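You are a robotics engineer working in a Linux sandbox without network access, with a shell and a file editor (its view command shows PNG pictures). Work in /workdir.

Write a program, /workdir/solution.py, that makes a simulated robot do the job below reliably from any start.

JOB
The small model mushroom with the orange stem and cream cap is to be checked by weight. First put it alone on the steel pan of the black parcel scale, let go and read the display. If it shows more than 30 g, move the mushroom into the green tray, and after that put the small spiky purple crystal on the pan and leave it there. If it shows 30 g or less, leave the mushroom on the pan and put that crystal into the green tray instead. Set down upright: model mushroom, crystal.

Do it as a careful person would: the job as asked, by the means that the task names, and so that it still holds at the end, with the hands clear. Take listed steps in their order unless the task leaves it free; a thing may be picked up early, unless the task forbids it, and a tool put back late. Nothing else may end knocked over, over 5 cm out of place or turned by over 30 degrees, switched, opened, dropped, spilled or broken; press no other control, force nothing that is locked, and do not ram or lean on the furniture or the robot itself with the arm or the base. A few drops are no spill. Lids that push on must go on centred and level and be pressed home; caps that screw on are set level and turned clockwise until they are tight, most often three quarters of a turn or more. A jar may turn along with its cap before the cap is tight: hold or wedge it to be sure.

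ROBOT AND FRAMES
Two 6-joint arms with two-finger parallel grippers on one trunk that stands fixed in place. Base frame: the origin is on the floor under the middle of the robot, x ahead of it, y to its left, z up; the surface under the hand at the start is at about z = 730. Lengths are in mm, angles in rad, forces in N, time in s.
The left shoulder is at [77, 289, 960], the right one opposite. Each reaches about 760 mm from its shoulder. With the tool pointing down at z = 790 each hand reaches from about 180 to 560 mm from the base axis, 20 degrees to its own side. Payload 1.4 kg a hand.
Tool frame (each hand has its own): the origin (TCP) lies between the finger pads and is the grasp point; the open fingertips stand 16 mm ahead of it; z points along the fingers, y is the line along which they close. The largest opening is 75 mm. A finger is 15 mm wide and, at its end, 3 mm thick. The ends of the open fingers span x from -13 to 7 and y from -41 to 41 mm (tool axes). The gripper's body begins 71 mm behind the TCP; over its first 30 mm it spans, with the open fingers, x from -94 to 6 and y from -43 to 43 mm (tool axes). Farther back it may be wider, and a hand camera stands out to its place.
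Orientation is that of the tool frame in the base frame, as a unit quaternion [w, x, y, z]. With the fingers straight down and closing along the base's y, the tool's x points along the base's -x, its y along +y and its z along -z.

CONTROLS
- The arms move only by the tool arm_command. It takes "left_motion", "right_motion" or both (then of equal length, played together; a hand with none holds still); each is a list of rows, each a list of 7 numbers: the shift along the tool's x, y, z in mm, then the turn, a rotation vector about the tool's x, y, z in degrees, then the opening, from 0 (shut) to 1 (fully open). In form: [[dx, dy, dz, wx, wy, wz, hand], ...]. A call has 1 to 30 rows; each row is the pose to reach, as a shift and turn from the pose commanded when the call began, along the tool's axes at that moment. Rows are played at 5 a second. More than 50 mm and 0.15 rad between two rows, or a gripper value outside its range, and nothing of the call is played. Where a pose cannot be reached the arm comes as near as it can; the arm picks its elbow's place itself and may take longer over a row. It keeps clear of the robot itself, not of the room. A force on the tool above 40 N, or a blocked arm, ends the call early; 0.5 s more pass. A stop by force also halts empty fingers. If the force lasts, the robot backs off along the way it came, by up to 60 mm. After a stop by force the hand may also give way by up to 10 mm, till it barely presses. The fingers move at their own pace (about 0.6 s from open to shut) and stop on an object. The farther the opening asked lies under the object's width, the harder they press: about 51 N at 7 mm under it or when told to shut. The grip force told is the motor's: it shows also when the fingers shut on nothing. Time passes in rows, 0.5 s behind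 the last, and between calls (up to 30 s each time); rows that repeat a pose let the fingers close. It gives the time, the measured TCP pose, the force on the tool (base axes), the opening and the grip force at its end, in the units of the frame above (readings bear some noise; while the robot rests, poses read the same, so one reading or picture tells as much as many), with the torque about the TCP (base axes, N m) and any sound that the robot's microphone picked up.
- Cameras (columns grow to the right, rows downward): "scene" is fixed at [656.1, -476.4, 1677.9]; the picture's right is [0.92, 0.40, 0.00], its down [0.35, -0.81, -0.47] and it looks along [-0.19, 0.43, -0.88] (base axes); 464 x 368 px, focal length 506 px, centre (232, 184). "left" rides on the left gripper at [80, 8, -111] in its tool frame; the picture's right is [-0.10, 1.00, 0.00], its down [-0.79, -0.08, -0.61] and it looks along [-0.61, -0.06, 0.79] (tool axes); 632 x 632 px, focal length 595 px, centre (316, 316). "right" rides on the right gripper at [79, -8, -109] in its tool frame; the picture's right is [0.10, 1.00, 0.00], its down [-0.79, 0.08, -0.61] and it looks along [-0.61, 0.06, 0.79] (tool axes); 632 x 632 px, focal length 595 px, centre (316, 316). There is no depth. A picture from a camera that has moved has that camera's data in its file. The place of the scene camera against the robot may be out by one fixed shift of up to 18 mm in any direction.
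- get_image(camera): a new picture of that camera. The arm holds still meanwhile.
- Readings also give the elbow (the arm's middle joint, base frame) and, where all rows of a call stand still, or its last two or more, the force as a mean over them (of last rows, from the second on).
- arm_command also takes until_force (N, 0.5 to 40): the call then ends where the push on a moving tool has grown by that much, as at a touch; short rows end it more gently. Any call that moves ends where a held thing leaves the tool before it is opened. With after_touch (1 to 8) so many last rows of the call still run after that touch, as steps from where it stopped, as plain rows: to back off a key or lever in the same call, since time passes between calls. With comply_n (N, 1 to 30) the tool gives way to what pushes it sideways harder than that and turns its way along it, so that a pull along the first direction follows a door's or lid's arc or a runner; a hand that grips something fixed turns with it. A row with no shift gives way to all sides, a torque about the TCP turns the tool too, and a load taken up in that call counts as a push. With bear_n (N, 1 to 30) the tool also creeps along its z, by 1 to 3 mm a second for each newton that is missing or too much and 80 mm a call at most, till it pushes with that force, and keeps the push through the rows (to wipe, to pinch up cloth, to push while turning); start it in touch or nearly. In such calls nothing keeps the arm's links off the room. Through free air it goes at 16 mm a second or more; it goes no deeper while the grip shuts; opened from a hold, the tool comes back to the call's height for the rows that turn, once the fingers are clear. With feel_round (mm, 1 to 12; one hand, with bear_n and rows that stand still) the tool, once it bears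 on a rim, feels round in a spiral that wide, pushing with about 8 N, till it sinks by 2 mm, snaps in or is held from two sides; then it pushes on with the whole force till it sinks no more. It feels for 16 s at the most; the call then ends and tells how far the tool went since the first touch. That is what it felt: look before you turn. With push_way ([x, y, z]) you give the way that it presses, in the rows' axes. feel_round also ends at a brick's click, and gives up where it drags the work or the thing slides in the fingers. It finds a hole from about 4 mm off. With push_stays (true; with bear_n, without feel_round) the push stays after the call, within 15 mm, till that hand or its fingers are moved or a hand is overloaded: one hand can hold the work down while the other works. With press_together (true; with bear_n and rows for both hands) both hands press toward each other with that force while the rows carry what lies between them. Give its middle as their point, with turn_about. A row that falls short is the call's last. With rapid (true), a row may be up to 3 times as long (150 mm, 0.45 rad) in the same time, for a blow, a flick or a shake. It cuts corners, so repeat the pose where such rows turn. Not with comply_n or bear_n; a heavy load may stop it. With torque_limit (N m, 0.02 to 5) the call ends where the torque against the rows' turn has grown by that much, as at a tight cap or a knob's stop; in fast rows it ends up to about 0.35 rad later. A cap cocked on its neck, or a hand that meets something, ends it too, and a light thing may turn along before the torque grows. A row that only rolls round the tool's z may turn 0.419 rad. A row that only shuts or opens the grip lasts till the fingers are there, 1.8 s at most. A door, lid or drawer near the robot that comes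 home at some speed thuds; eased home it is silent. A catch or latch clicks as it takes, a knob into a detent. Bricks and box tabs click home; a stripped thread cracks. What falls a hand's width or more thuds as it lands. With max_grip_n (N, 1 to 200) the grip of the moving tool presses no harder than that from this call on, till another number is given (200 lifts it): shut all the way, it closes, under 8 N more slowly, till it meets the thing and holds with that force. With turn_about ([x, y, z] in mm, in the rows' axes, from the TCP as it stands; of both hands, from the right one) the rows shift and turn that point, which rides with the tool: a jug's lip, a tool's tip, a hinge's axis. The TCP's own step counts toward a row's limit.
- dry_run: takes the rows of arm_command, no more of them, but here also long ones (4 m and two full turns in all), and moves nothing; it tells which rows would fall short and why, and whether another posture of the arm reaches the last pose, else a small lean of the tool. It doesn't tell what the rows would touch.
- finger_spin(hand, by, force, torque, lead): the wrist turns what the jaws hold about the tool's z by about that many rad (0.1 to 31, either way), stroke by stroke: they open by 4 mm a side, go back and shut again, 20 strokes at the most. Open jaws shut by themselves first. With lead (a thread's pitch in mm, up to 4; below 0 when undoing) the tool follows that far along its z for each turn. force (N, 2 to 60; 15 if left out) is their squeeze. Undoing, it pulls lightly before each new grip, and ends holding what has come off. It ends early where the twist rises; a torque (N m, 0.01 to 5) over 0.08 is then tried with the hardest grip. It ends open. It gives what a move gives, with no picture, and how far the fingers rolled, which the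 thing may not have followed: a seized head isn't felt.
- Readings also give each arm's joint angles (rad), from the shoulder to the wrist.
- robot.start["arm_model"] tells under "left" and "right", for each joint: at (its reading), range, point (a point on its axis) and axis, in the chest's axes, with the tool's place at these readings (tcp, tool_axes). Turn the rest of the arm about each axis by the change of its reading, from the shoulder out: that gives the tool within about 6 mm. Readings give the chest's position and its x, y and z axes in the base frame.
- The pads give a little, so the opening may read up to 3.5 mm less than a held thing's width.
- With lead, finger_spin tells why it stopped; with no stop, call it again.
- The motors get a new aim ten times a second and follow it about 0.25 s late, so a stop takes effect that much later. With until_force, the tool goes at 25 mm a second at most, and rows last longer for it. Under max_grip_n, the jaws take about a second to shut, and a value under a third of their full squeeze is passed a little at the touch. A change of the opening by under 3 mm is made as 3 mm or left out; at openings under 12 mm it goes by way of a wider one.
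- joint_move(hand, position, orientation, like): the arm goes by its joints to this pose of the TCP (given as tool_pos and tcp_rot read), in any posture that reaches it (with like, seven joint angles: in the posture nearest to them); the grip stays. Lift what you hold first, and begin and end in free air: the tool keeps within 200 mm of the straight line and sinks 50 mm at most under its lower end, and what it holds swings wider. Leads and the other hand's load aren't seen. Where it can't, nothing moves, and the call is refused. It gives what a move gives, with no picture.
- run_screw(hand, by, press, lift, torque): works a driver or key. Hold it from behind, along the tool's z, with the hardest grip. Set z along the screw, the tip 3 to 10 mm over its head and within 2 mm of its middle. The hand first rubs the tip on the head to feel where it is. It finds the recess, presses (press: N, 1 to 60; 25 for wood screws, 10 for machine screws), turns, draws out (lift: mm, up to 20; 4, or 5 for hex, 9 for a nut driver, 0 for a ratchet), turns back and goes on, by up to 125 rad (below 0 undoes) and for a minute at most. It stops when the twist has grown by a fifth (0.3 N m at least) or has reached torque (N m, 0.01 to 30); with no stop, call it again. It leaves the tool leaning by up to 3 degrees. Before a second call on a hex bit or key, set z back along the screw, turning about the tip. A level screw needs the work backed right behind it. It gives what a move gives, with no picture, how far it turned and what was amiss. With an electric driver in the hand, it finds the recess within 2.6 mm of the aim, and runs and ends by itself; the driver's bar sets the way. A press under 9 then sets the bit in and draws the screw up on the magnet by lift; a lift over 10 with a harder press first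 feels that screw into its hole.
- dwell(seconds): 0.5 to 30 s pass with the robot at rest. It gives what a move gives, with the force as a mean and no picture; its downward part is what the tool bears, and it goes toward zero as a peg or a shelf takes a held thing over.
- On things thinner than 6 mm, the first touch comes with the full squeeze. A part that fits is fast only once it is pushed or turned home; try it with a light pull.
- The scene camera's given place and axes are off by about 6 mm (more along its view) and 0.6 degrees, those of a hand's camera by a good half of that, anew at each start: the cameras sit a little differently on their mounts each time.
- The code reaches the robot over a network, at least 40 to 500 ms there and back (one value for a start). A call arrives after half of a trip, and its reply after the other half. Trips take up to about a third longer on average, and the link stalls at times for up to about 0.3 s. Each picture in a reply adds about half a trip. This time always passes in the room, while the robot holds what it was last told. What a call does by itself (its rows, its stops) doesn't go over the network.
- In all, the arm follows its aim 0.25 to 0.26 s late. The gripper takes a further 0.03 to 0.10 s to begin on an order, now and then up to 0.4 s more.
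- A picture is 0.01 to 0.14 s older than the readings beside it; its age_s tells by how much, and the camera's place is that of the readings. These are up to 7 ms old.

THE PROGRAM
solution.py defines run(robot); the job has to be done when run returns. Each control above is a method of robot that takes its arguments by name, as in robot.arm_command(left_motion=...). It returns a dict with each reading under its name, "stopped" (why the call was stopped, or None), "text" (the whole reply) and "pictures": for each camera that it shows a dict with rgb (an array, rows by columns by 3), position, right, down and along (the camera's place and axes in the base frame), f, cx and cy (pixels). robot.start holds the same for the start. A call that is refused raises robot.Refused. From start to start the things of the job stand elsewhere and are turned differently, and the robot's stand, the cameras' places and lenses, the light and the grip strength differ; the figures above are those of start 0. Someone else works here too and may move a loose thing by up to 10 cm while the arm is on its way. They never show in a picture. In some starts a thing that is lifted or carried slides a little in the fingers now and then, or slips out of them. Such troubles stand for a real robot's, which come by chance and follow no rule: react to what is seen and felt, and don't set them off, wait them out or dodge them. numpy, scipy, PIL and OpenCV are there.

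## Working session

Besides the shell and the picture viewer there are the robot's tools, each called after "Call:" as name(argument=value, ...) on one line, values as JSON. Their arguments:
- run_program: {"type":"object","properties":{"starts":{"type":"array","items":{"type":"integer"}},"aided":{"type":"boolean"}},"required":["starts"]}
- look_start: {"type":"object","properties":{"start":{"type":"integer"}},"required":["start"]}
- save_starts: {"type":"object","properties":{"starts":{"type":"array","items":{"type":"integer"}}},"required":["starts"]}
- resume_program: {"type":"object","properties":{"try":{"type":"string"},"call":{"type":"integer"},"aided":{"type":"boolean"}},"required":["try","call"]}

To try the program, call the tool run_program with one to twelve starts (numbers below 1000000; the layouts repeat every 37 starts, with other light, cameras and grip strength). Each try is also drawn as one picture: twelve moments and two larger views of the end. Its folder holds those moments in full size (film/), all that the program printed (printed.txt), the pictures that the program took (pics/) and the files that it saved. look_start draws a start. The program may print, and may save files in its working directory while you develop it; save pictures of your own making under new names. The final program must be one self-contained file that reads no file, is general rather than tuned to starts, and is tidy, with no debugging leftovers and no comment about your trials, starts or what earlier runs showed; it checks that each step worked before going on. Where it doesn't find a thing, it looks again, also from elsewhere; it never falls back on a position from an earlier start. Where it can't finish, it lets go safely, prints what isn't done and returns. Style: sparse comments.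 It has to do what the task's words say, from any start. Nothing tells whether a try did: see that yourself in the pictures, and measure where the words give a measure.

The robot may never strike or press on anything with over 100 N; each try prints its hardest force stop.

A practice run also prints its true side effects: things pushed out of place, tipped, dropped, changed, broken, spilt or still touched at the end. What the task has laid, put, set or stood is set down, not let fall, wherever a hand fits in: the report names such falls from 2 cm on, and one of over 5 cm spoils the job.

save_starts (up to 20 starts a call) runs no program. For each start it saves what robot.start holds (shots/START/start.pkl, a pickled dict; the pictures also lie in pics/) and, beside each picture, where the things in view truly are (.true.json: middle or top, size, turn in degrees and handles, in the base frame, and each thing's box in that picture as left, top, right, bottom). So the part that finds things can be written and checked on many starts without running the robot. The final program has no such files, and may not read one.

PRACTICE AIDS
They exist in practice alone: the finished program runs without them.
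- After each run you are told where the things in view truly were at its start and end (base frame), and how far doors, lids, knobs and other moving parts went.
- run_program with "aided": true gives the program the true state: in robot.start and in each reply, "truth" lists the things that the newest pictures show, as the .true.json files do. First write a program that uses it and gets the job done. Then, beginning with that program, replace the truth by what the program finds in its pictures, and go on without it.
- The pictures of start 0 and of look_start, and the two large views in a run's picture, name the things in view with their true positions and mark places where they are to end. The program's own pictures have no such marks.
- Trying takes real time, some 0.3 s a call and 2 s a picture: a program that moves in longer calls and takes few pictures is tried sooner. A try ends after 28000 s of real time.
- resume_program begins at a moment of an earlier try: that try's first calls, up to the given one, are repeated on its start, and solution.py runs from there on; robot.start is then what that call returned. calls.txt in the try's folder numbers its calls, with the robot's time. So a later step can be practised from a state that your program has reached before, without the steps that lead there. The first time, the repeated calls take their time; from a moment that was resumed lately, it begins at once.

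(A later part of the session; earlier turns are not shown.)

```bash
cd /workdir && cat src/3_arm.py
```

```text
# ---------------------------------------------------------------- the room

class Room:
    """Where things stand, and what it costs to come near them."""

    CELL = 4
    GRID = np.moveaxis(np.mgrid[150:1000:CELL, -700:500:CELL, TABLE + 20:TABLE + 21], 0, -1)[:, :, 0]

    def __init__(self):
        self.scale = self.tray = self.ring = None
        self.poses = {}
        self.layers = []
        self.unknown_below = TABLE + 210

    def shapes(self, spare):
        things = [kind.envelope(pose, spare) for kind, pose in self.poses.items()]
        return [self.scale.to_room(SCALE_SHAPE), self.tray.to_room(TRAY_SHAPE)] + things

    def map_clutter(self, views):
        """Maps the other things on the table; each cell is judged by the first view that shows it."""
        taken = np.zeros(self.GRID.shape[:2], bool)
        for view in reversed(views):
            bulk = view.blank()
            cv2.fillPoly(bulk, contours(view.grey, (70 * view.f / (view.position[2] - TABLE)) ** 2), 1)
            hidden = morph(view.covered(self.shapes(6)) | (bulk > 0) | ~view.table(), cv2.MORPH_DILATE, 3)
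            pixels = view.project(self.GRID)
            shown = sample(~hidden, pixels) > 0.5
            taken[shown] = sample(morph(~view.wood & ~hidden, cv2.MORPH_OPEN, 1), pixels)[shown] > 0.5
        taken = morph(taken, cv2.MORPH_OPEN, 1)
        bulky = morph(morph(taken, cv2.MORPH_CLOSE, 2), cv2.MORPH_OPEN, 7)
        self.layers = [(self.CELL * ndimage.distance_transform_edt(~cells), TABLE + height)
                       for cells, height in ((taken, 42), (bulky, 90)) if cells.any()]

    def surface(self, point):
        if self.scale.beyond(point, SCALE_SIZE) < 0:
            return PAN
        return TRAY_FLOOR if self.tray.beyond(point, TRAY_SIZE) < 0 else TABLE

    def under(self, point):
        return np.r_[point[:2], self.surface(point)]

    def hover(self, point):
        """How far a thing is held over this point after lifting it and before setting it down."""
        return UP * (38 if self.surface(point) == TRAY_FLOOR else 26)

    def stands_on(self, kind, goal):
        pose = self.poses[kind]
        if goal == "pan":
            return stands(pose) and self.scale.beyond(pose.foot - PAN_MIDDLE * level(self.scale.yaw), PAN_SIZE) < -22
        return stands(pose) and self.tray.beyond(pose.foot, TRAY_SIZE) < -8

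    def spots(self, goal):
        """Points to set a thing down on, each with a cost."""
        if goal == "pan":
            return [(self.scale.to_room([PAN_MIDDLE + x, y, PAN]), np.hypot(x, y) / 50)
                    for x, y in product((-25, 0, 25), repeat=2)]
        return [(self.tray.to_room([x, 0, TRAY_FLOOR]), (x / 25) ** 2) for x in (-40, -30, -15, 0, 15, 30, 40)]

    def risk(self, centres, radii, skip=None):
        """Cost of a body of spheres being here; skip is the thing being handled."""
        def above(flat, top):
            rise = centres[..., 2] - top
            return np.hypot(np.maximum(flat, 0), np.maximum(rise, 0)) + np.minimum(np.maximum(flat, rise), 0)

        wall = abs(self.tray.beyond(centres, TRAY_SIZE) + 2) - 2
        gaps = [(centres[..., 2] - self.unknown_below, 7, 4),
                (above(self.scale.beyond(centres, SCALE_SIZE), PAN), 9, 4),
                (above(wall, TRAY_RIM), 12, 6),
                (above(centres[..., 0] - TRUNK_FRONT, TRUNK_TOP), 15, 10)]
        cells = np.moveaxis((centres - self.GRID[0, 0])[..., :2] / self.CELL, -1, 0)
        for distances, top in self.layers:
            gaps.append((above(ndimage.map_coordinates(distances, cells, order=1, mode="nearest"), top), 18, 9))
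        for kind, pose in self.poses.items():
            if kind is not skip:
                middle = pose.foot + pose.axis * kind.height / 2
                flat = norm((centres - middle)[..., :2], axis=-1) - kind.radius * (1 if stands(pose) else 1.5)
                gaps.append((above(flat, middle[2] + kind.height / 2), 24, 6))
        if self.ring is not None:
            own = self.ring.to_own(centres)
            radial = np.hypot(own[..., 0], np.maximum(own[..., 2] - RING_MIDDLE, 0)) - RING_RADIUS
            gap = above(abs(own[..., 1]) - RING_WIDTH / 2 - 3, centres[..., 2] - radial)
            gaps += [(gap, 35, 12), (gap, 14, 4)]
        return sum(excess((radii - gap).max(axis=-1), -wanted, step) for gap, wanted, step in gaps)


# ---------------------------------------------------------------- the arms

class Chain:
    """Closed-form kinematics; joints: yaw, shoulder, elbow, pitch, swing, roll."""

    USED = [0, 1, 3, 4, 5, 6]

    def __init__(self, model, chest):
        points = np.array(model["point"])[self.USED] + chest
        axes = np.array(model["axis"])[self.USED]
        tcp = np.array(model["tcp"]) + chest
        rot = Rotation.from_matrix(np.array(model["tool_axes"]).T).as_matrix()
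        wrist = points[4] - axes[4] * ((points[4] - points[3]) @ axes[4])
        self.base = np.r_[points[0, :2], points[1, 2]]
        self.offset = norm(points[1] - self.base)
        self.lengths = norm(np.diff([*points[1:4], wrist], axis=0), axis=1)
        self.tool = (tcp - wrist) @ rot
        q = self.solve(tcp, rot)
        side = level(q[0] + np.pi / 2)
        sign = np.sign(np.sum(axes * [UP, -side, side, side, np.cross(wrist - points[3], side), rot[:, 2]], axis=1))
        travel = (np.array(model["range"]) - np.array(model["at"])[:, None])[self.USED]
        self.low, self.high = np.sort(q[:, None] + sign[:, None] * travel).T

    def solve(self, point, rot):
        """Joint angles for tool poses; the elbow's is negative where a pose is out of reach."""
        upper, fore, neck = self.lengths
        wrist = point - rot @ self.tool - self.base
        yaw = np.arctan2(wrist[..., 1], wrist[..., 0])
        out, along = level(yaw), rot[..., 2]
        sideways = np.arcsin(np.clip(np.sum(along * level(yaw + np.pi / 2), -1), -1, 1))
        dip = np.arctan2(np.sum(along * out, -1), -along[..., 2]) - np.pi / 2
        r = np.sum(wrist * out, -1) - self.offset - neck * np.cos(dip)
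        h = wrist[..., 2] - neck * np.sin(dip)
        c = (r ** 2 + h ** 2 - upper ** 2 - fore ** 2) / (2 * upper * fore)
        elbow = np.arccos(np.clip(c, -1, 1)) - np.arccosh(np.maximum(c, 1))
        shoulder = np.arctan2(h, r) + np.arctan2(fore * np.sin(elbow), upper + fore * np.cos(elbow))
        back = np.sin(dip)[..., None] * out - np.cos(dip)[..., None] * UP
        roll = np.arctan2(-np.sum(rot[..., 1] * back, -1), np.sum(rot[..., 0] * back, -1))
        return np.stack([yaw, shoulder, elbow, shoulder - elbow - dip, sideways, roll], -1)

    def links(self, q):
        """Places of the elbow and the two wrist joints."""
        slopes = np.cumsum(q[..., 1:4] * [1, -1, -1], -1)[..., None]
        out = level(q[..., :1])
        steps = (np.cos(slopes) * out + np.sin(slopes) * UP) * self.lengths[:, None]
        return self.base + self.offset * out + np.cumsum(steps, -2)

    def pose(self, q):
        turns = [q[0], np.pi / 2 - q[1] + q[2] + q[3], -q[4]]
        rot = Rotation.from_euler("ZYX", turns).as_matrix() @ turn(q[5] * UP)
        return self.links(q)[2] + rot @ self.tool, rot


class Arm:
    """One arm with its gripper and camera. States are in the room's frame, readings in the robot's."""

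    # Errors of the readings: an offset of each joint and a shift of the whole arm.
    FIRST_DOUBT = np.diag([0.025, 0.025, 0.025, 0.06, 0.04, 0.05, 20, 14, 8]) ** 2
    FRESH_DOUBT = np.diag([0.002, 0.003, 0.003, 0.006, 0.005, 0.005, 2, 2, 2]) ** 2
    TIPS = np.array([[5.5, -39.3, 15.4], [5.5, 39.3, 15.4]])
    FRICTION_LAG = np.array([3, 11, 8, 5, 6, 5]) / 1000
    # The hand as spheres in the tool's frame: x, y, z, radius.
    BODY = [[x, y, -86, 23] for x in (-12, -44, -76) for y in (-32, 0, 32)] + [[-44, 0, -125, 44], [-50, 0, -186, 66]]
    FINGER = np.array([[-3, 2, 9, 7], [-5, 3, -6, 9], [-8, 5, -29, 14], [-5, 14, -56, 14], [-30, 9, -58, 18]])

    def __init__(self, robot, side, room):
        self.robot, self.side, self.room = robot, side, room
        self.chain = Chain(robot.start["arm_model"][side], np.array(robot.start["chest position"]))
        self.errors, self.doubt = np.zeros(9), self.FIRST_DOUBT
        self.opening = OPEN
        self.load = None
        self.lags = np.array([self.FRICTION_LAG] * 2)
        self.take_readings(robot.start)
        self.reset_aim()
        self.view = View(robot.start["pictures"][side])
        self.eye, self.eye_rot = (self.view.position - self.point) @ self.rot, self.rot.T @ self.view.rot
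        self.tips, self.tips_seen = {}, []
        self.note_tips()
        outward_heading = np.sign(self.chain.base[1]) * 0.75
        self.home = np.r_[(self.chain.base + 290 * level(outward_heading))[:2], OVERHEAD, outward_heading, 0, 0.35]

    def take_readings(self, reply):
        self.point = np.array(reply[f"{self.side}_tool_pos"], float)
        self.rot = Rotation.from_quat(np.roll(reply[f"{self.side}_tcp_rot"], -1)).as_matrix()
        self.width = reply[f"{self.side}_grip_width"]

    def reset_aim(self):
        self.aim = (self.point, self.rot)
        self.way = np.zeros(6)

    def true_pose(self, errors):
        point, rot = self.chain.pose(self.chain.solve(self.point, self.rot) + errors[:6])
        return point + errors[6:], rot

    @property
    def state(self):
        return state_of(*self.true_pose(self.errors))

    def to_tool(self, pose):
        point, rot = self.true_pose(self.errors)
        return Pose((pose.foot - point) @ rot, pose.axis @ rot)

    def to_room(self, pose):
        point, rot = self.true_pose(self.errors)
        return Pose(point + rot @ pose.foot, rot @ pose.axis)

    def joints(self, states):
        return self.chain.solve(states[..., :3] - self.errors[6:], frames(states)) - self.errors[:6]

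    def bearing(self, point):
        return np.arctan2(*(point - self.chain.base)[1::-1])

    # Moving

    def command(self, aims, **options):
        for first in range(0, len(aims), 30):
            point, rot = self.aim
            batch = aims[first:first + 30]
            rows = [np.r_[(p - point) @ rot, np.degrees(rotation_vector(rot.T @ r)), self.opening / OPEN].tolist()
                    for p, r in batch]
            try:
                reply = self.robot.arm_command(**{f"{self.side}_motion": rows}, **options)
            except self.robot.Refused as refusal:
                raise Trouble(f"a move of the {self.side} arm was refused: {refusal}") from None
            self.aim = batch[-1]
            self.take_readings(reply)
            if reply["stopped"] or norm(self.aim[0] - self.point) > 45:
                self.reset_aim()
                raise Trouble(f"the {self.side} arm stopped: {reply['stopped'] or 'it fell short'}")

    def follow(self, waypoints, pace):
        """Moves through the states at pace mm a row, leading each joint by the lag that friction gives it."""
        path = [self.state]
        for goal in waypoints:
            path += list(np.linspace(path[-1], goal, int(span(path[-1], goal) / pace) + 2)[1:])
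        start, *targets = self.joints(np.array(path))
        reached, aimed, aims = start, self.chain.solve(*self.aim), [self.aim]
        lead = aimed - start
        for target in targets:
            step = target - reached
            moving = abs(step) > 0.0012
            way = np.where(moving, np.sign(step), self.way)
            lead = np.where(way == self.way, lead, 0.85 * way * np.where(way > 0, *self.lags))
            lead += (0.85 * way * self.FRICTION_LAG - lead) * min(1, 2 * abs(step).max())
            (p0, r0), (p1, r1) = aims[-1], self.chain.pose(target + lead)
            parts = int(max(norm(p1 - p0) / 46, norm(rotation_vector(r0.T @ r1)) / 0.14)) + 1
            aims += [self.chain.pose(q) for q in np.linspace(aimed, target + lead, parts + 1)[1:]]
            reached, aimed, self.way = np.where(moving, target, reached), target + lead, way
        self.command(aims[1:])
        end = self.joints(self.state)
        lag = np.clip(self.way * (aimed - end), 0, 2.5 * self.FRICTION_LAG)
        for lags, way in zip(self.lags, (1, -1)):
            np.copyto(lags, lag, where=(self.way == way) & (way * (end - start) > 0.002))

    def settle(self, goal, tolerance):
        for _ in range(4):
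            if span(self.state, goal) < tolerance:
                break
            self.follow([goal], 12)

    def nudge(self, shift):
        self.command([(self.aim[0] + shift, self.aim[1])])

    def grip(self, opening):
        self.opening = opening
        self.command([self.aim] * 3, max_grip_n=GRIP_N)

    def still_holds(self):
        if self.load is None:
            return False
        self.grip(0)
        return self.width > self.load.kind.widths[0]

    def touch_down(self, lowest):
        """Lowers the hand toward the lowest point until it stops following, then takes the pressure off."""
        # A pressed wrist gives way outward, so each step draws in a little.
        step = -3 * UP - level(self.bearing(lowest))
        stalled = 0.0
        while stalled < 6.5:
            point = self.state[:3]
            if point[2] < lowest[2]:
                raise Trouble("nothing was felt under the load")
            self.nudge(step + np.clip(0.5 * (lowest - point), -2, 2) * [1, 1, 0])
            sunk = point[2] - self.state[2]
            stalled = stalled + 3 - max(sunk, 0) if sunk < 2 else 0.0
        self.nudge(stalled * UP)

    # Planning

    def cost(self, states, skip=None, opening=None):
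        """How near these states come to the joints' limits and to the things in the room."""
        q = self.joints(states)
        finger = self.FINGER + [0, (opening or self.width) / 2, 0, 0]
        camera = self.eye - 10 * self.eye_rot[:, 2]
        spheres = [self.BODY, finger, finger * [1, -1, 1, 1], [[*camera, 27], [50, 0, -125, 15], [20, 0, -130, 15]]]
        if self.load is not None:
            skip = self.load.kind
            spheres.append(np.insert(skip.envelope(self.load.pose, -7), 3, 7, axis=1))
        spheres = np.vstack(spheres)
        hand = states[..., None, :3] + spheres[:, :3] @ np.swapaxes(frames(states), -1, -2)
        links = self.chain.links(q)
        forearm = np.linspace(links[..., 0, :], links[..., 1, :], 5, axis=-2) + self.errors[6:]
        risk = self.room.risk(np.concatenate([hand, forearm], -2), np.r_[spheres[:, 3], [48] * 5], skip)
        margin = np.minimum(q - self.chain.low, self.chain.high - q).min(axis=-1)
        stretch = excess(-q[..., 2], -0.8, 0.3) + excess(-q[..., 2], -0.3, 0.05)
        return risk + stretch + excess(-margin, -0.2, 0.04) + 0.2 * np.sum(q[..., 4:] ** 2, axis=-1)

    def route(self, goal):
        """Two states on the way to the goal that keep the path clear and a load low."""
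        start, rng = self.state, np.random.default_rng(0)

        def judge(vias):
            corners = np.concatenate([[[start]] * len(vias), vias, [[goal]] * len(vias)], axis=1)
            states = np.linspace(corners[:, :-1], corners[:, 1:], 16, axis=2)
            costs = self.cost(states)
            height = 0
            if self.load is not None:
                height = excess(states[..., 2] + frames(states)[..., 2, :] @ self.load.pose.foot, CARRY, 20)
            lengths = span(corners[:, :-1], corners[:, 1:])
            return np.sum((1 + costs + height).mean(axis=2) * lengths, axis=1), costs

        straight = np.linspace(start, goal, 4)[1:3]
        vias = [straight] + [moved([start, goal], rise * UP) for rise in (30, 70, 140)]
        vias = np.array(vias + [moved([start, goal], np.outer(OVERHEAD - np.array([start[2], goal[2]]), UP))])
        for spread in (90, 70, 50, 30, 20, 10):
            scatter = spread * np.array([1, 1, 0.5, 0.005, 0, 0.001]) * rng.normal(size=(50, 2, 6))
            vias = np.concatenate([vias, vias[rng.integers(len(vias), size=50)] + scatter])
            vias = vias[np.argsort(judge(vias)[0])[:5]]
        costs = judge(vias[:1])[1].ravel()
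        if costs.max() > max(costs[0], costs[-1]) + 12:
            raise Trouble(f"the {self.side} arm has no clear way")
        return [*vias[0], goal]

    def travel(self, goal):
        if span(self.state, goal) > 10:
            self.follow(self.route(goal), 36 if self.load is None else 20)

    def viewpoints(self, points, distance, elevation):
        """States from which the camera sees the points; the best come first and differ from each other."""
        middle = points.mean(axis=0)
        ranges = np.arange(-1.2, 1.3, 0.3), np.arange(-0.3, 0.7, 0.15), (0.85, 1, 1.2, 1.5, 1.9), (-0.38, -0.27, -0.1, 0.08)
        heading, tilt, stretch, row = np.array(list(product(*ranges))).T
        states = np.zeros((len(tilt), 6))
        states[:, 3], states[:, 5] = self.bearing(middle) + heading, tilt
        rot = frames(states)
        sight = np.einsum("nij,nj->ni", rot @ self.eye_rot, np.c_[0 * row, np.sin(row), np.cos(row)])
        eyes = middle - distance * stretch[:, None] * sight
        states[:, :3] = eyes - rot @ self.eye
        local = (points - eyes[:, None]) @ rot @ self.eye_rot
        pixels = self.view.f * local[..., :2] / np.maximum(local[..., 2:], 5) + self.view.centre
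        hidden = np.clip((35 - unhidden(pixels)) / 60, 0, 1).mean(axis=1)
        costs = self.cost(states)
        flaws = 14 * hidden + 3 * abs(stretch - 1) + ((np.arcsin(-sight[:, 2]) - elevation) / 0.2) ** 2
        chosen = []
        for i in np.argsort(3 * costs + flaws):
            if len(chosen) < 4 and costs[i] < 3 and all(span(states[i], other) > 90 for other in chosen):
                chosen.append(states[i])
        return chosen

    # Seeing

    def note_tips(self):
        """Keeps the pixel of each open fingertip once two pictures agree on it."""
        for i, expected in enumerate(self.view.project(self.TIPS @ self.rot.T + self.point)):
            pixel = finger_tip(self.view, expected) if i not in self.tips and self.width > OPEN - 1.5 else None
            if pixel is not None:
                if any(norm(pixel - other) < 2.5 for other in self.tips_seen):
                    self.tips[i] = pixel
                self.tips_seen.append(pixel)

    def true_eye(self):
        """Where the camera sits on the hand, judged by the fingertips."""
        if len(self.tips) < 2:
            return self.eye
        rays = self.view.ray([self.tips[0], self.tips[1]]) @ self.view.rot @ self.eye_rot.T
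        depths = np.linalg.lstsq((rays * [[1], [-1]]).T, self.TIPS[0] - self.TIPS[1], rcond=None)[0]
        eye = (self.TIPS - rays * depths[:, None]).mean(axis=0)
        return eye if norm(eye - self.eye) < 13 else self.eye

    def look(self):
        self.view = View(self.robot.get_image(camera=self.side)["pictures"][self.side], self.view.reference)
        self.rot = self.view.rot @ self.eye_rot.T
        self.point = self.view.position - self.rot @ self.eye
        self.note_tips()
        return self.placed_view()

    def placed_view(self):
        eye, (point, rot) = self.true_eye(), self.true_pose(self.errors)
        self.view.position, self.view.rot = point + rot @ eye, rot @ self.eye_rot
        return self.view

    def sensitivity(self):
        """The tool's shift and turn for each of the errors."""
        point, rot = self.true_pose(self.errors)
        poses = [self.true_pose(self.errors + step) for step in 1e-4 * np.eye(9)]
        return 1e4 * np.array([np.r_[p - point, rotation_vector(r @ rot.T)] for p, r in poses]).T

    def align(self, play=0):
        """Improves the errors from the scale and the tray in the last picture; tells whether they showed."""
        room, root = self.room, np.linalg.cholesky(self.doubt + self.FRESH_DOUBT)
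        fit = register(self.view, self.state[:3], self.sensitivity() @ root, room.scale, room.tray, play)
        if fit is not None:
            self.errors, self.doubt, room.tray = self.errors + root @ fit[0], root @ fit[1] @ root.T, fit[2]
            self.placed_view()
        return fit is not None

    def correct_height(self, rise):
        slope, doubt = self.sensitivity()[2], self.doubt + self.FRESH_DOUBT
        gain = doubt @ slope / (slope @ doubt @ slope + 3)
        self.errors, self.doubt = self.errors + gain * rise, doubt - np.outer(gain, slope @ doubt)
```

```bash
cd /workdir && cat src/4_job.py
```

```text
# ---------------------------------------------------------------- choosing grips

LEANS = np.radians(np.arange(-60, 126, 5))
Move = namedtuple("Move", "arm pick drop target")


def grips(arm, kind, pose, opening):
    """For each lean of the fingers against the thing's axis: the cost and state of the best grip."""
    if stands(pose):
        headings, offsets = arm.bearing(pose.foot) + np.radians(np.arange(-100, 101, 12.5)), 0
    else:
        headings = wrap(np.arctan2(pose.axis[1], pose.axis[0]) + np.array([0, np.pi]))
        offsets = angle(pose.axis, UP) * np.array([-1, 1])
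    states = np.zeros((len(LEANS), len(headings), 6))
    states[..., 3], states[..., 5] = headings, LEANS[:, None] + offsets
    states = seated(kind, pose, states)
    usable = (states[..., 5] > -0.85) & (states[..., 5] < 1.06)
    tried = states[usable]
    costs = np.full(usable.shape, np.inf)
    costs[usable] = (arm.cost(tried, kind, opening) + 0.5 * arm.cost(stand_off(kind, tried), kind, opening)
                     + ((tried[:, 5] - 0.45) / 0.6) ** 2)
    return costs.min(axis=1), states[np.arange(len(LEANS)), costs.argmin(axis=1)]


def cheapest_move(arms, kind, poses, end_costs):
    """Cost and first move of the cheapest series of moves from the first pose to one with a finite end cost."""
    openings = [kind.opening] + [min(kind.opening, AJAR)] * (len(poses) - 1)
    options = [[grips(arm, kind, pose, opening) for arm in arms] for pose, opening in zip(poses, openings)]
    costs = np.array([[cost for cost, _ in row] for row in options])
    pairs = costs[:, None] + costs[None, :]
    reached, previous = dijkstra(pairs.min(axis=(2, 3)) + REGRIP_COST, indices=0, return_predecessors=True)
    step = np.argmin(reached + end_costs)
    total = reached[step] + end_costs[step]
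    if not np.isfinite(total):
        return total, None
    while previous[step] != 0:
        step = previous[step]
    side, lean = np.unravel_index(pairs[0, step].argmin(), costs.shape[1:])
    return total, Move(arms[side], options[0][side][1][lean], options[step][side][1][lean], poses[step])


def plan(arms, room, kind, spots):
    """The next move toward one of the spots, by way of free places on the table where one grip won't do."""
    poses = [room.poses[kind]] + [Pose(point, UP) for point, _ in spots]
    end_costs = [np.inf] + [cost for _, cost in spots]
    total, move = cheapest_move(arms, kind, poses, end_costs)
    if total > 2.5 * REGRIP_COST:
        points = room.scale.to_room([[x, y, TABLE] for x in range(-70, 200, 30) for y in range(-330, 160, 30)])
        points = points[room.risk((points + 45 * UP)[:, None], 38, kind) < 0.3]
        points = points[(room.scale.beyond(points, SCALE_SIZE) > 45) & (room.tray.beyond(points, TRAY_SIZE) > 45)]
        points = points[np.argsort(norm(points[:, :2], axis=1))]
        stops = [Pose(point, UP) for point in points[:30]]
        if not stands(poses[0]):
            stops += [resting(kind, point, axis) for point in points[:12] for axis in lying_axes(kind, 12)]
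        total, move = cheapest_move(arms, kind, poses + stops, end_costs + [np.inf] * len(stops))
    if total > 90:
        raise Trouble(f"there is no safe way to move the {kind.name}")
    return move


# ---------------------------------------------------------------- the job

class Job:
    def __init__(self, robot):
        self.robot = robot
        self.room = Room()
        self.arms = [Arm(robot, side, self.room) for side in ("left", "right")]
        self.overviews = []
        self.to_do = ["weighing the mushroom", "putting the mushroom and the crystal where the weight says"]

    def scene(self):
        return View(self.robot.get_image(camera="scene")["pictures"]["scene"])

    def park(self, but=None):
        for arm in self.arms:
            if arm is not but and span(arm.state, arm.home) > 60:
                arm.travel(arm.home)

    def go(self, arm, state):
        self.park(but=arm)
        arm.travel(state)

    def looks(self, arms, points, distance, elevation, each=4):
        """Pictures of the points from one place after another."""
        for arm in arms:
            for state in arm.viewpoints(points, distance, elevation)[:each]:
                self.go(arm, state)
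                yield arm, arm.look()

    def nearest_first(self, point):
        return sorted(self.arms, key=lambda arm: norm(arm.chain.base - point) + 0.5 * norm(arm.point - point))

    # Finding things

    def survey(self):
        """Updates the room from the scene camera, with the arms out of its way."""
        room = self.room
        for aside in ([0, 0, 0], [-90, 50, 0], [-40, 110, 40], [-20, -100, 0]):
            if any(aside):
                for arm in self.arms:
                    arm.follow([moved(arm.home, aside * np.sign(arm.home[:3]))], 36)
            view = self.scene()
            if room.scale is None or shifted(view, room.scale.to_room(SCALE_SHAPE), room.shapes(15)[2:]):
                room.scale = find_scale(view) or room.scale
            if room.tray is None or shifted(view, room.tray.to_room(TRAY_SHAPE), room.shapes(15)[2:], view.green):
                room.tray = find_tray(view) or room.tray
            if room.scale and room.tray:
                return view
        raise Trouble("the scale and the tray were not both found")

    def candidates(self, view, kind):
        """Upright poses for what may be the thing in the scene picture."""
        points = [view.on_plane(view.project(point), point[2] - TABLE + self.room.surface(point)) for point in spot(view, kind)]
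        points = [point for point in points if min(norm((point - arm.chain.base)[:2]) for arm in self.arms) < 740]
        if self.room.ring is not None:
            points = [point for point in points if self.room.ring.beyond(point, (2 * RING_RADIUS - 60, RING_WIDTH)) > 0]
        return [Pose(self.room.under(point), UP) for point in points]

    def update(self, scene):
        """Updates the two things and the clutter from a scene picture; gives the things seen where they were."""
        poses, unmoved = self.room.poses, []
        for kind in (MUSHROOM, CRYSTAL):
            found = self.candidates(scene, kind)
            if found:
                last = poses.setdefault(kind, found[0])
                off, pose = min(((norm((pose.foot - last.foot)[:2]), pose) for pose in found), key=lambda item: item[0])
                if off < 18:
                    unmoved.append(kind)
                elif off < 130:
                    poses[kind] = pose
        self.room.map_clutter([scene] + self.overviews)
        return unmoved

    def calibrate(self, arm):
        """Finds how far the hand truly is from its readings, from the outlines of the scale and the tray."""
        for heading in (-0.25, 0.05, -0.5, 0.3, -0.1, 0.5, -0.35):
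            if len(arm.tips) < 2:
                self.go(arm, np.array([290, 0.5 * arm.chain.base[1], OVERHEAD, heading, 0, 0.45]))
                arm.look()
        outlines = np.vstack([self.room.scale.to_room(SCALE_SHAPE), self.room.tray.to_room(TRAY_SHAPE[::3])])
        fits = 0
        for _ in self.looks([arm], outlines, 380, 0.85):
            fits += arm.align(play=3)
            if fits == 2:
                break
        if fits == 0:
            raise Trouble(f"the {arm.side} camera did not find the scale")

    def look_round(self, arm, scene):
        """Takes pictures of the crowded side of the table, and finds the tall ring in them."""
        fingers = unhidden(np.moveaxis(np.indices(arm.view.light.shape)[::-1], 0, -1)) < -120
        for x, y, heading in ((290, -150, -0.5), (280, -480, 0.45), (360, -120, -0.9), (340, -330, 0), (380, -560, 0.7)):
            arm.travel(np.array([x, y, OVERHEAD + 10, heading, 0, 0.3]))
            self.overviews.append(arm.look())
            if len(self.overviews) > 1:
                views = [(scene, ~morph(scene.table(), cv2.MORPH_DILATE, 10), 1)]
                views += [(view, fingers, 0.5) for view in self.overviews]
                self.room.ring = find_ring(views, np.array([self.room.scale.x, arm.chain.base[1], TABLE]))
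                if self.room.ring is not None:
                    return

    def prepare(self):
        left, right = self.arms
        for arm in self.arms:
            arm.follow([np.r_[arm.state[:2], OVERHEAD, arm.state[3], 0, 0.35], arm.home], 36)
            arm.look()
        scene = self.survey()
        self.calibrate(left)
        self.calibrate(right)
        self.look_round(right, scene)
        self.update(scene)
        self.room.unknown_below = TABLE

    def measure(self, view, kind, expected, within):
        """Pose of the thing resting near the expected one, by its size and by the surface under it."""
        found = []
        slack = 0.08 if stands(expected) else 0.25
        for pose in sightings(view, kind, expected, within, slack, [UP, *lying_axes(kind, 12)]):
            axis = UP if stands(pose) else pose.axis
            sight = unit(pose.foot - view.position)
            distance = norm(pose.foot - view.position)
            depth_spread, height_spread = 0.02 * distance + distance ** 2 / (900 * kind.radius), 3 + 0.015 * distance
            spread = np.hypot(sight[2] * depth_spread, height_spread)
            floating = (pose.foot - resting(kind, self.room.under(pose.foot), axis).foot)[2]
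            point = grip_point(kind, pose) - sight * floating * sight[2] * (depth_spread / spread) ** 2
            if abs(floating) < 3.5 * spread:
                found.append((norm(point - grip_point(kind, expected)), Pose(point - kind.grip * axis, axis)))
        off, pose = min(found, key=lambda item: item[0], default=(np.inf, None))
        if off > within:
            return None
        self.room.poses[kind] = pose
        return pose

    def locate(self, kind, closely=False):
        """Finds the thing with the scene camera and, if in doubt, round its last place with the hand cameras."""
        self.park()
        scene = self.survey()
        last = self.room.poses.get(kind, Pose(self.room.scale.to_room([50, -220, TABLE]), UP))
        if kind in self.update(scene) and not closely:
            return
        guesses = sorted(self.candidates(scene, kind), key=lambda pose: norm(pose.foot - last.foot))[:2] + [last]
        guesses += [Pose(self.room.under(last.foot + 110 * way), UP) for way in level(np.arange(6) * np.pi / 3)]
        for guess in guesses:
            self.room.poses[kind] = guess
            for _, view in self.looks(self.nearest_first(guess.foot)[:1], kind.envelope(guess, 20), 330, 0.72, each=2):
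                if self.measure(view, kind, guess, 150) is not None:
                    self.room.map_clutter([scene] + self.overviews)
                    return
        self.room.poses[kind] = last
        raise Trouble(f"the {kind.name} was not found")

    # Handling things

    def aim_at(self, arm, kind, state, within):
        """The gripping state, moved to where the hand camera sees the thing now."""
        before, view = self.room.poses[kind], arm.look()
        if self.room.surface(before.foot) != TABLE and norm((state - arm.state)[:3]) > 30:
            arm.align()
        pose = self.measure(view, kind, before, 130)
        if (pose is None or norm(grip_point(kind, pose) - grip_point(kind, before)) > within
                or angle(pose.axis, before.axis) > 0.4):
            raise Trouble(f"the {kind.name} is not where it was")
        twist = 0 if stands(pose) else swing(before.axis, pose.axis)[2]
        return seated(kind, pose, state + [0, 0, 0, twist, 0, 0])

    def see_load(self, arm):
        """The pose of what lies between the fingers, in the tool's frame."""
        kind, held, _ = arm.load
        view = arm.look()
        turned = [frames(arm.state) @ turn([0, pitch, 0]) @ held.axis for pitch in (-0.7, -0.35, 0.35, 0.7)]
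        seen = (arm.to_tool(pose) for pose in sightings(view, kind, arm.to_room(held), 40, 0.2, turned))
        return next((pose for pose in seen if norm(grip_point(kind, pose)) < 45), None)

    def check_hold(self, arm):
        kind = arm.load.kind
        if arm.width < kind.widths[0]:
            raise Trouble(f"the {kind.name} is not in the fingers")
        seen = self.see_load(arm)
        if seen is not None:
            arm.load = arm.load._replace(pose=Pose(seen.foot, arm.load.bias @ seen.axis))

    def pick(self, arm, kind, state):
        self.go(arm, stand_off(kind, state))
        arm.opening = kind.opening
        for _ in range(3):
            state = self.aim_at(arm, kind, state, 35)
            if norm((stand_off(kind, state) - arm.state)[:3]) < 5 and abs(arm.width - kind.opening) < 4:
                break
            arm.follow([stand_off(kind, state)], 14)
            arm.settle(stand_off(kind, state), 3)
        arm.follow([moved(state, 6 * UP)], 14)
        for _ in range(4):
            state = self.aim_at(arm, kind, state, 15)
            if norm((state - arm.state)[:3]) < 3:
                break
            arm.settle(state, 2)
        if norm((state - arm.state)[:3]) > 7:
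            raise Trouble(f"the fingers did not get round the {kind.name}")
        pose = self.room.poses[kind]
        arm.load = Load(kind, arm.to_tool(pose), np.eye(3))
        seen = self.see_load(arm)
        if stands(pose) and seen is not None:
            # The thing is known to stand level on the surface, which shows the hand's remaining error.
            arm.load = arm.load._replace(bias=turn(swing(seen.axis, arm.load.pose.axis)))
            arm.correct_height(self.room.surface(pose.foot) - pose.foot[2])
        arm.grip(0)
        if not kind.widths[0] < arm.width < kind.widths[1]:
            arm.load = None
            arm.grip(kind.opening)
            raise Trouble(f"the fingers did not close on the {kind.name}")
        lifted = moved(arm.state, self.room.hover(pose.foot))
        arm.follow([lifted], 12)
        arm.settle(lifted, 11)
        self.check_hold(arm)
        x, _, z = grip_point(kind, arm.load.pose)
        if x > 7 or z > 13:
            raise Trouble(f"the {kind.name} slid to the edge of the pads")

    def setting_state(self, arm, state, target):
        """A state near this one that puts the load, as it now sits in the fingers, into the target pose."""
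        held = arm.load.pose
        correction = swing(frames(state) @ held.axis, target.axis)
        options = list(product((0, -0.2, 0.2, -0.4, 0.4) if stands(target) else (0,), (1, 0.8, 0.6, 0.3, 0)))
        rots = [turn(twist * UP) @ turn(share * correction) @ frames(state) for twist, share in options]
        states = np.array([state_of(target.foot - rot @ held.foot, rot) for rot in rots])
        flaws = [(twist / 0.2) ** 2 + ((1 - share) * norm(correction) / 0.04) ** 2 for twist, share in options]
        return states[np.argmin(arm.cost(states) + flaws)]

    def place(self, arm, state, target, watch=False):
        room, kind = self.room, arm.load.kind
        rise = room.hover(target.foot)
        # The wrist gives way outward at the touch, so the aim lies a little short.
        target = target._replace(foot=target.foot - 5 * level(arm.bearing(target.foot)))
        state = self.setting_state(arm, state, target)
        arm.travel(moved(state, rise))
        for _ in range(3):
            self.check_hold(arm)
            if room.surface(target.foot) == TRAY_FLOOR:
                arm.align()
            state = self.setting_state(arm, state, target)
            if span(arm.state, moved(state, rise)) < 7:
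                break
            arm.settle(moved(state, rise), 3)
        if watch:
            view, load = self.scene(), [kind.envelope(Pose(target.foot + rise, UP), 18)] + room.shapes(15)[2:]
            if (shifted(view, room.tray.to_room(TRAY_SHAPE), load, view.green)
                    or shifted(view, room.scale.to_room(SCALE_SHAPE), load)):
                raise Trouble("the tray or the scale is not where it was")
        arm.follow([moved(state, 11 * UP)], 8)
        self.check_hold(arm)
        arm.touch_down(state[:3] - 22 * UP)
        room.poses[kind] = Pose(arm.to_room(arm.load.pose).foot, target.axis)
        self.release(arm, kind)

    def release(self, arm, kind):
        arm.load = None
        arm.grip(min(arm.width + 9, OPEN))
        arm.grip(min(kind.opening, AJAR))
        arm.follow([stand_off(kind, arm.state)], 14)
        arm.opening = OPEN

    def back_off(self, arm, kind, move, origin):
        """After trouble: puts back what is still held and takes the hand up."""
        if arm.still_holds():
            self.place(arm, move.pick, resting(kind, self.room.under(origin.foot), origin.axis))
        arm.load = None
        if arm.state[2] < CARRY + kind.height:
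            arm.follow([stand_off(kind, arm.state)], 14)
        arm.grip(OPEN)

    def move(self, kind, goal):
        move = plan(self.arms, self.room, kind, self.room.spots(goal))
        try:
            self.pick(move.arm, kind, move.pick)
            self.place(move.arm, move.drop, move.target, watch=True)
        except Trouble:
            self.back_off(move.arm, kind, move, self.room.poses[kind])
            raise
        if self.measure(move.arm.look(), kind, self.room.poses[kind], 60) is None:
            raise Trouble(f"the {kind.name} is not where it was set down")

    def bring(self, kind, goal):
        """Moves the thing until it is seen to stand at the goal."""
        in_doubt = False
        for _ in range(8):
            try:
                self.locate(kind, closely=in_doubt)
                for _ in range(4):
                    if self.room.stands_on(kind, goal):
                        return
                    self.move(kind, goal)
            except Trouble as trouble:
                print(f"Trying again: {trouble}.")
                self.let_go()
            in_doubt = True
        raise Trouble(f"the {kind.name} could not be brought to the {goal}")

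    def let_go(self):
        """Sets down whatever a hand still holds, right where it is."""
        for arm in self.arms:
            if arm.load is not None:
                kind = arm.load.kind
                try:
                    if arm.still_holds():
                        arm.touch_down(np.r_[arm.state[:2], TABLE])
                finally:
                    self.release(arm, kind)

    def read_display(self):
        scale = self.room.scale
        window = scale.to_room(slab((44, 84), 8, PAN) + [DISPLAY_MIDDLE, 0, 0])
        readings = []
        for arm, view in self.looks(self.arms, window, 270, 1.08):
            arm.align()
            face = display_face(view, scale)
            grams = None if face is None else read_face(face)
            if grams is not None:
                if any(abs(grams - other) <= 1 and (grams > LIMIT_G) == (other > LIMIT_G) for other in readings):
                    return grams
                readings.append(grams)
        raise Trouble("the display could not be read")

    def weigh(self):
        for _ in range(3):
            self.bring(MUSHROOM, "pan")
            grams = self.read_display()
            self.locate(MUSHROOM)
            alone = CRYSTAL not in self.room.poses or self.room.surface(self.room.poses[CRYSTAL].foot) != PAN
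            if grams > 0 and alone and self.room.stands_on(MUSHROOM, "pan"):
                return grams
        raise Trouble("the mushroom did not stay alone on the pan")

    def work(self):
        self.prepare()
        grams = self.weigh()
        print(f"The display shows {grams} g.")
        goals = [(MUSHROOM, "tray"), (CRYSTAL, "pan")] if grams > LIMIT_G else [(MUSHROOM, "pan"), (CRYSTAL, "tray")]
        self.to_do = [f"standing the {kind.name} on the {goal}" for kind, goal in goals] + ["the last check"]
        for kind, goal in goals:
            self.bring(kind, goal)
            self.to_do.pop(0)
        for kind, goal in goals:
            self.bring(kind, goal)
        self.park()


def run(robot):
    job = Job(robot)
    try:
        job.work()
        print("Done.")
    except Trouble as trouble:
        print(f"Stopped because {trouble}. Not done: {'; '.join(job.to_do)}.")
```

```bash
cd /workdir && ls runs/014_start16 && cat runs/014_start16/printed.txt && grep -n "" runs/014_start16/log.txt | sed -n '/#6[0-9] /,/#10[0-5] /p' | cut -c1-210 | head -90; cat dev/light.py dev/lg.sh
```

```text
calls.txt
film
film.png
log.txt
map.png
pics
printed.txt
solution.py
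The display shows 55 g.
Trying again: the left arm stopped: stopped in row 23 (left hand): the held thing left the tool; the commanded pose is now the measured one.
Trying again: the crystal is not where it was.
Trying again: the crystal is not where it was.
Trying again: the crystal is not where it was.
Trying again: the crystal slid to the edge of the pads.
Trying again: the crystal is not where it was.
Trying again: the crystal is not where it was.
Trying again: the crystal is not where it was.
Stopped because the crystal could not be brought to the tray. Not done: standing the crystal on the tray; the last check.
97: 88.8 #60 follow l to [364.2 -55.1 800.4 -49.4   0.   40. ] err [ 0.9 -1.7  2.2  0.3  0.1  0.1] lead [-0.9 -0.8 -3.8] w 75.0
98: 88.8 #61 measure crystal (array([397.8, -88.3, 737. ]), array([0., 0.])) exp [395.7 -91.9 730. ] true ([392.0, -87.0, 751.0], 0)
99: 90.4 #62 follow l to [366.3 -51.5 807.4 -49.4   0.   40. ] err [-3.6  1.9 -5.3 -0.5  0.  -1.3] lead [2.4 1.1 5.3] w 54.0
100: 91.2 #63 follow l to [366.3 -51.5 807.4 -49.4   0.   40. ] err [1.8 1.5 1.2 0.4 0.1 0.2] lead [1.7 0.1 4.3] w 54.0
101: 91.2 #64 measure crystal (array([401.1, -86.4, 738.1]), array([0., 0.])) exp [397.8 -88.3 737. ] true ([392.0, -87.0, 751.0], 0)
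102: 93.3 #65 follow l to [396.8 -81.4 764.5 -49.4   0.   40. ] err [-1.8  0.7  1.2 -0.2 -0.   0.1] lead [ 3.7 -1.8 -2.9] w 54.0
103: 93.3 #66 measure crystal (array([400.4, -86.5, 735.9]), array([0., 0.])) exp [401.1 -86.4 738.1] true ([392.0, -87.0, 751.0], 0)
104: 94.8 #67 follow l to [396.1 -81.5 756.3 -49.4   0.   40. ] err [ 1.9 -0.3 -0.5 -0.   0.  -0. ] lead [ 2.1 -1.2 -2.2] w 54.0
105: 94.8 #68 measure crystal (array([400.7, -87. , 735.4]), array([0., 0.])) exp [400.4 -86.5 735.9] true ([392.0, -87.0, 751.0], 0)
106: 94.8 #69 correct_height -5.4
107: 97.9 #70 grip 0 30.2 [397.9 -81.2 751.9]
108: 99.1 #71 follow l to [397.9 -81.2 777.9 -49.5   0.   39.8] err [ 1.4 -0.1  0.2 -0.1 -0.1  0.4] lead [ 2.4 -3.1  7.4] w 30.2
109: 99.1 #72 check_hold grip in tool [-2.2  0.1 -1.8] axis [0.5 0.4] foot [399.5 -81.8 758.7] true ([393.0, -88.0, 776.0], 0)
110: 99.1 #72 pick ok
111: 99.1 #72 route [409.3  -8.5 800.3 -74.6  -0.   36.2] [602.3  79.3 803.2 -21.8   0.7  35.7] cost [0.1 0.2 0. ]
112:106.1 #73 STOPPED stopped in row 23 (left hand): the held thing left the tool; the commanded pose is now the measured one
113:106.1 #73 follow TROUBLE the left arm stopped: stopped in row 23 (left hand): the held thing left the tool; the commanded pose is now the measured one
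114:106.1 #73 place TROUBLE the left arm stopped: stopped in row 23 (left hand): the held thing left the tool; the commanded pose is now the measured one
115:107.4 #74 grip 0 0.0 [656.9  83.4 794.3]
116:109.0 #75 follow l to [616.3  98.2 844.3 -20.    0.5  40.8] err [-2.1  1.6 -4.7  0.1  0.  -1. ] lead [-0.5 -0.5  6.4] w 0.0
117:110.7 #76 grip 75.0 75.0 [614.1  99.7 839.4]
118:110.7 #76 route [545.  204.5 883.1  -2.7   0.3  34.3] [358.  410.4 972.5  18.7   0.2  25.1] cost [0. 0. 0.]
119:115.0 #77 follow l to [ 272.2  497.6 1010.    43.     0.    20.1] err [ 1.3  3.1  0.2  0.   0.3 -0.3] lead [-1.5 -1.3 -0.6] w 75.0
120:115.0 #78 survey [408.5  87.5   0. ] [660.6  85.2   1.9] [([400.0, 90.0, 739.0], -90.0), ([654.0, 87.0, 740.0], -72.0)]
121:115.0 #78 candidates mushroom [array([431.9,  86.2, 748. ])]
122:115.0 #78 candidates crystal [array([657.9,  84.9, 734. ])]
123:115.0 #78 candidates crystal [array([657.9,  84.9, 734. ])]
124:115.0 #78 route [359.1 380.6 969.5  22.1   0.2  18.9] [444.6 260.6 928.7   1.1   0.1  18. ] cost [0. 0. 0.]
125:119.3 #79 follow l to [530.2 140.6 888.  -19.8   0.   17.2] err [ 1.6  1.8  0.4  0.1 -0.   0.1] lead [-1.7 -3.6 -2.8] w 75.0
126:119.3 #80 measure crystal (array([673.6,  78.7, 746.5]), array([-47.1,  31.9])) exp [657.9  84.9 734. ] true ([643.0, 92.0, 750.0], 93)
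127:119.3 #80 locate ok
128:119.3 #80 cheapest_move 1007.6 ('left', array([658.7,  88.8, 754.5, 145.9,   0. , -28.4]), array([656.4,  89.4, 752.8, -44.7,   0. ,  55. ]))
129:119.3 #80 cheapest_move 19.5 ('left', array([650.1,  94.6, 747.6, -34.1,   0. ,  38.4]), array([367.1, 235.9, 758.4,  51.1,   0. , -45. ]))
130:119.3 #80 route [560.4 133.2 858.5 -24.5  -0.1  24.4] [588.8 125.  828.1 -29.3  -0.   31.4] cost [0. 0. 0.]
131:123.6 #81 follow l to [617.3 116.9 797.6 -34.1   0.   38.4] err [ 0.8  0.6  1.7 -0.1  0.2  0.1] lead [-3.   0.9 -8.4] w 75.0
132:123.6 #82 align left True [-2.9 -2.7  3.1 -0.4 -0.4 -0. ] [ 0.1 -0.3 -0.4  3.6  0.4  0.9] [19.4 -2.8 -2. ]
133:123.6 #82 measure crystal (array([674.9,  76.3, 747.9]), array([-47.7,  28.9])) exp [673.6  78.7 746.5] true ([643.0, 92.0, 750.0], 93)
134:125.0 #83 follow l to [617.1 111.4 801.5 -31.3   0.   38.4] err [-1.3  0.  -0.5  0.1 -0.   0. ] lead [ 0.6 -3.2 -4.1] w 57.5
135:125.0 #84 align left True [ 0.3  2.5  0.1  0.2  0.  -0.1] [ 0.1 -0.2 -0.4  3.6  0.5  0.9] [19.7 -1.2 -1.9]
136:125.0 #84 measure crystal (array([675.3,  75.8, 747.8]), array([-46.1,  31.3])) exp [674.9  76.3 747.9] true ([643.0, 92.0, 750.0], 93)
137:127.1 #85 follow l to [652.1  91.5 757.5 -34.2   0.   38.4] err [ 2.1 -0.1  1.1  0.   0.3  0.4] lead [-3.1 -3.1 -5. ] w 55.0
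138:127.1 #86 measure crystal (array([672.9,  77.8, 751. ]), array([-52.8,  20.6])) exp [675.3  75.8 747.8] true ([643.0, 92.0, 750.0], 93)
139:129.5 #87 follow l to [646.5  88.1 752.7 -21.7   0.   38.4] err [-0.5  2.2 -0.3  0.   0.2 -0.1] lead [ 0.2 -4.4  5.4] w 55.0
140:130.3 #88 follow l to [646.5  88.1 752.7 -21.7   0.   38.4] err [-0.7  0.3 -0.8  0.1 -0.   0. ] lead [-0.3 -4.2 -2.4] w 55.0
141:130.3 #89 measure crystal (array([661.6,  78.7, 753. ]), array([-56.4,   4.7])) exp [672.9  77.8 751. ] true ([641.0, 87.0, 749.0], 95)
142:132.7 #90 MOVED finished parts tray [654.0, 86.0, 740.0] [651.0, 83.0, 740.0]
143:132.7 #90 follow l to [633.4  81.1 755.2  -5.6   0.   38.4] err [ 1.9  1.7 -0.8  0.1  0.1  0.4] lead [-3.7 -3.8  3.7] w 55.0
144:133.5 #91 follow l to [633.4  81.1 755.2  -5.6   0.   38.4] err [ 0.9  0.8 -0.9  0.2 -0.1  0.1] lead [-5.  -5.4  4.5] w 55.0
145:133.5 #92 measure crystal (array([672.4,  67.5, 752.4]), array([-49.5,  28.9])) exp [661.6  78.7 753. ] true ([637.0, 83.0, 749.0], 95)
146:133.5 #92 pick TROUBLE the crystal is not where it was
147:135.7 #93 MOVED finished parts tray [650.0, 82.0, 740.0] [648.0, 82.0, 740.0]
148:135.7 #93 follow l to [594.5  85.6 804.2  -5.4  -0.1  38.5] err [-2.3 -0.3 -3.1 -0.4  0.  -0.9] lead [-0.5 -2.2  7.2] w 55.0
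149:137.1 #94 grip 75.0 75.0 [591.   85.7 800.1]
150:137.1 #94 route [591.1 105.9 829.7  -8.3   0.2  31.2] [ 328.8  461.1 1045.8   29.2    0.    30.1] cost [11.9  0.   0. ]
151:141.6 #95 follow l to [ 272.2  497.6 1010.    43.     0.    20.1] err [-1.9 -1.3  1.7  0.1  0.4 -0.3] lead [-1.   0.9 -6.9] w 75.0
152:141.6 #96 survey [408.5  87.5   0. ] [660.6  85.2   1.9] [([400.0, 90.0, 739.0], -90.0), ([648.0, 82.0, 740.0], -72.0)]
153:141.6 #96 candidates mushroom [array([431.9,  86.2, 748. ])]
154:141.6 #96 candidates crystal [array([648.7,  75.4, 734. ])]
155:141.6 #96 candidates crystal [array([648.7,  75.4, 734. ])]
156:141.6 #96 route [354.2 375.4 970.5  21.8   0.3  18.9] [438.2 254.4 929.2   0.4   0.1  18. ] cost [0. 0. 0.]
157:145.8 #97 follow l to [522.1 133.5 888.  -20.9   0.   17.2] err [-0.9  0.1  1.   0.2 -0.2  0.3] lead [ 0.7 -2.1 -3.5] w 75.0
158:145.8 #98 measure crystal (array([664.6,  67.3, 746.3]), array([-48.9,  29.2])) exp [648.7  75.4 734. ] true ([635.0, 82.0, 749.0], 95)
159:145.8 #98 locate ok
160:145.8 #98 cheapest_move 1193.5 ('left', array([649.1,  76.6, 754.1, 149.1,   0. , -29.2]), array([656.4,  89.4, 752.8, -44.7,   0. ,  55. ]))
161:145.8 #98 cheapest_move 24.5 ('left', array([640.2,  81.9, 747.1, -30.9,   0. ,  39.2]), array([367.1, 235.9, 758.4,  51.1,   0. , -45. ]))
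162:145.8 #98 route [549.1 123.1 858.4 -24.1  -0.1  24.7] [577.2 112.9 827.7 -27.5  -0.1  32. ] cost [0. 0. 0.]
163:150.2 #99 follow l to [605.3 102.8 797.1 -30.9   0.   39.2] err [-3.8  2.5 -1.1 -0.1  0.1 -0.6] lead [ 0.7 -0.3 -7.2] w 75.0
164:150.2 #100 align left True [ 4.5  2.6  0.3 -0.1 -0.1 -0.1] [ 0.1 -0.2 -0.5  3.9  0.4  1. ] [24.4  1.4 -2. ]
LIMIT_G = 100
#!/bin/bash
# usage: lg.sh pattern dirs...
p="$1"; shift
for d in "$@"; do echo "== $d"; sed 's/array//g; s/np.float64//g; s/  */ /g; s/[()]//g; s/\[ /[/g' $d/log.txt | grep -E "$p" | cut -c1-${W:-200}; done
```

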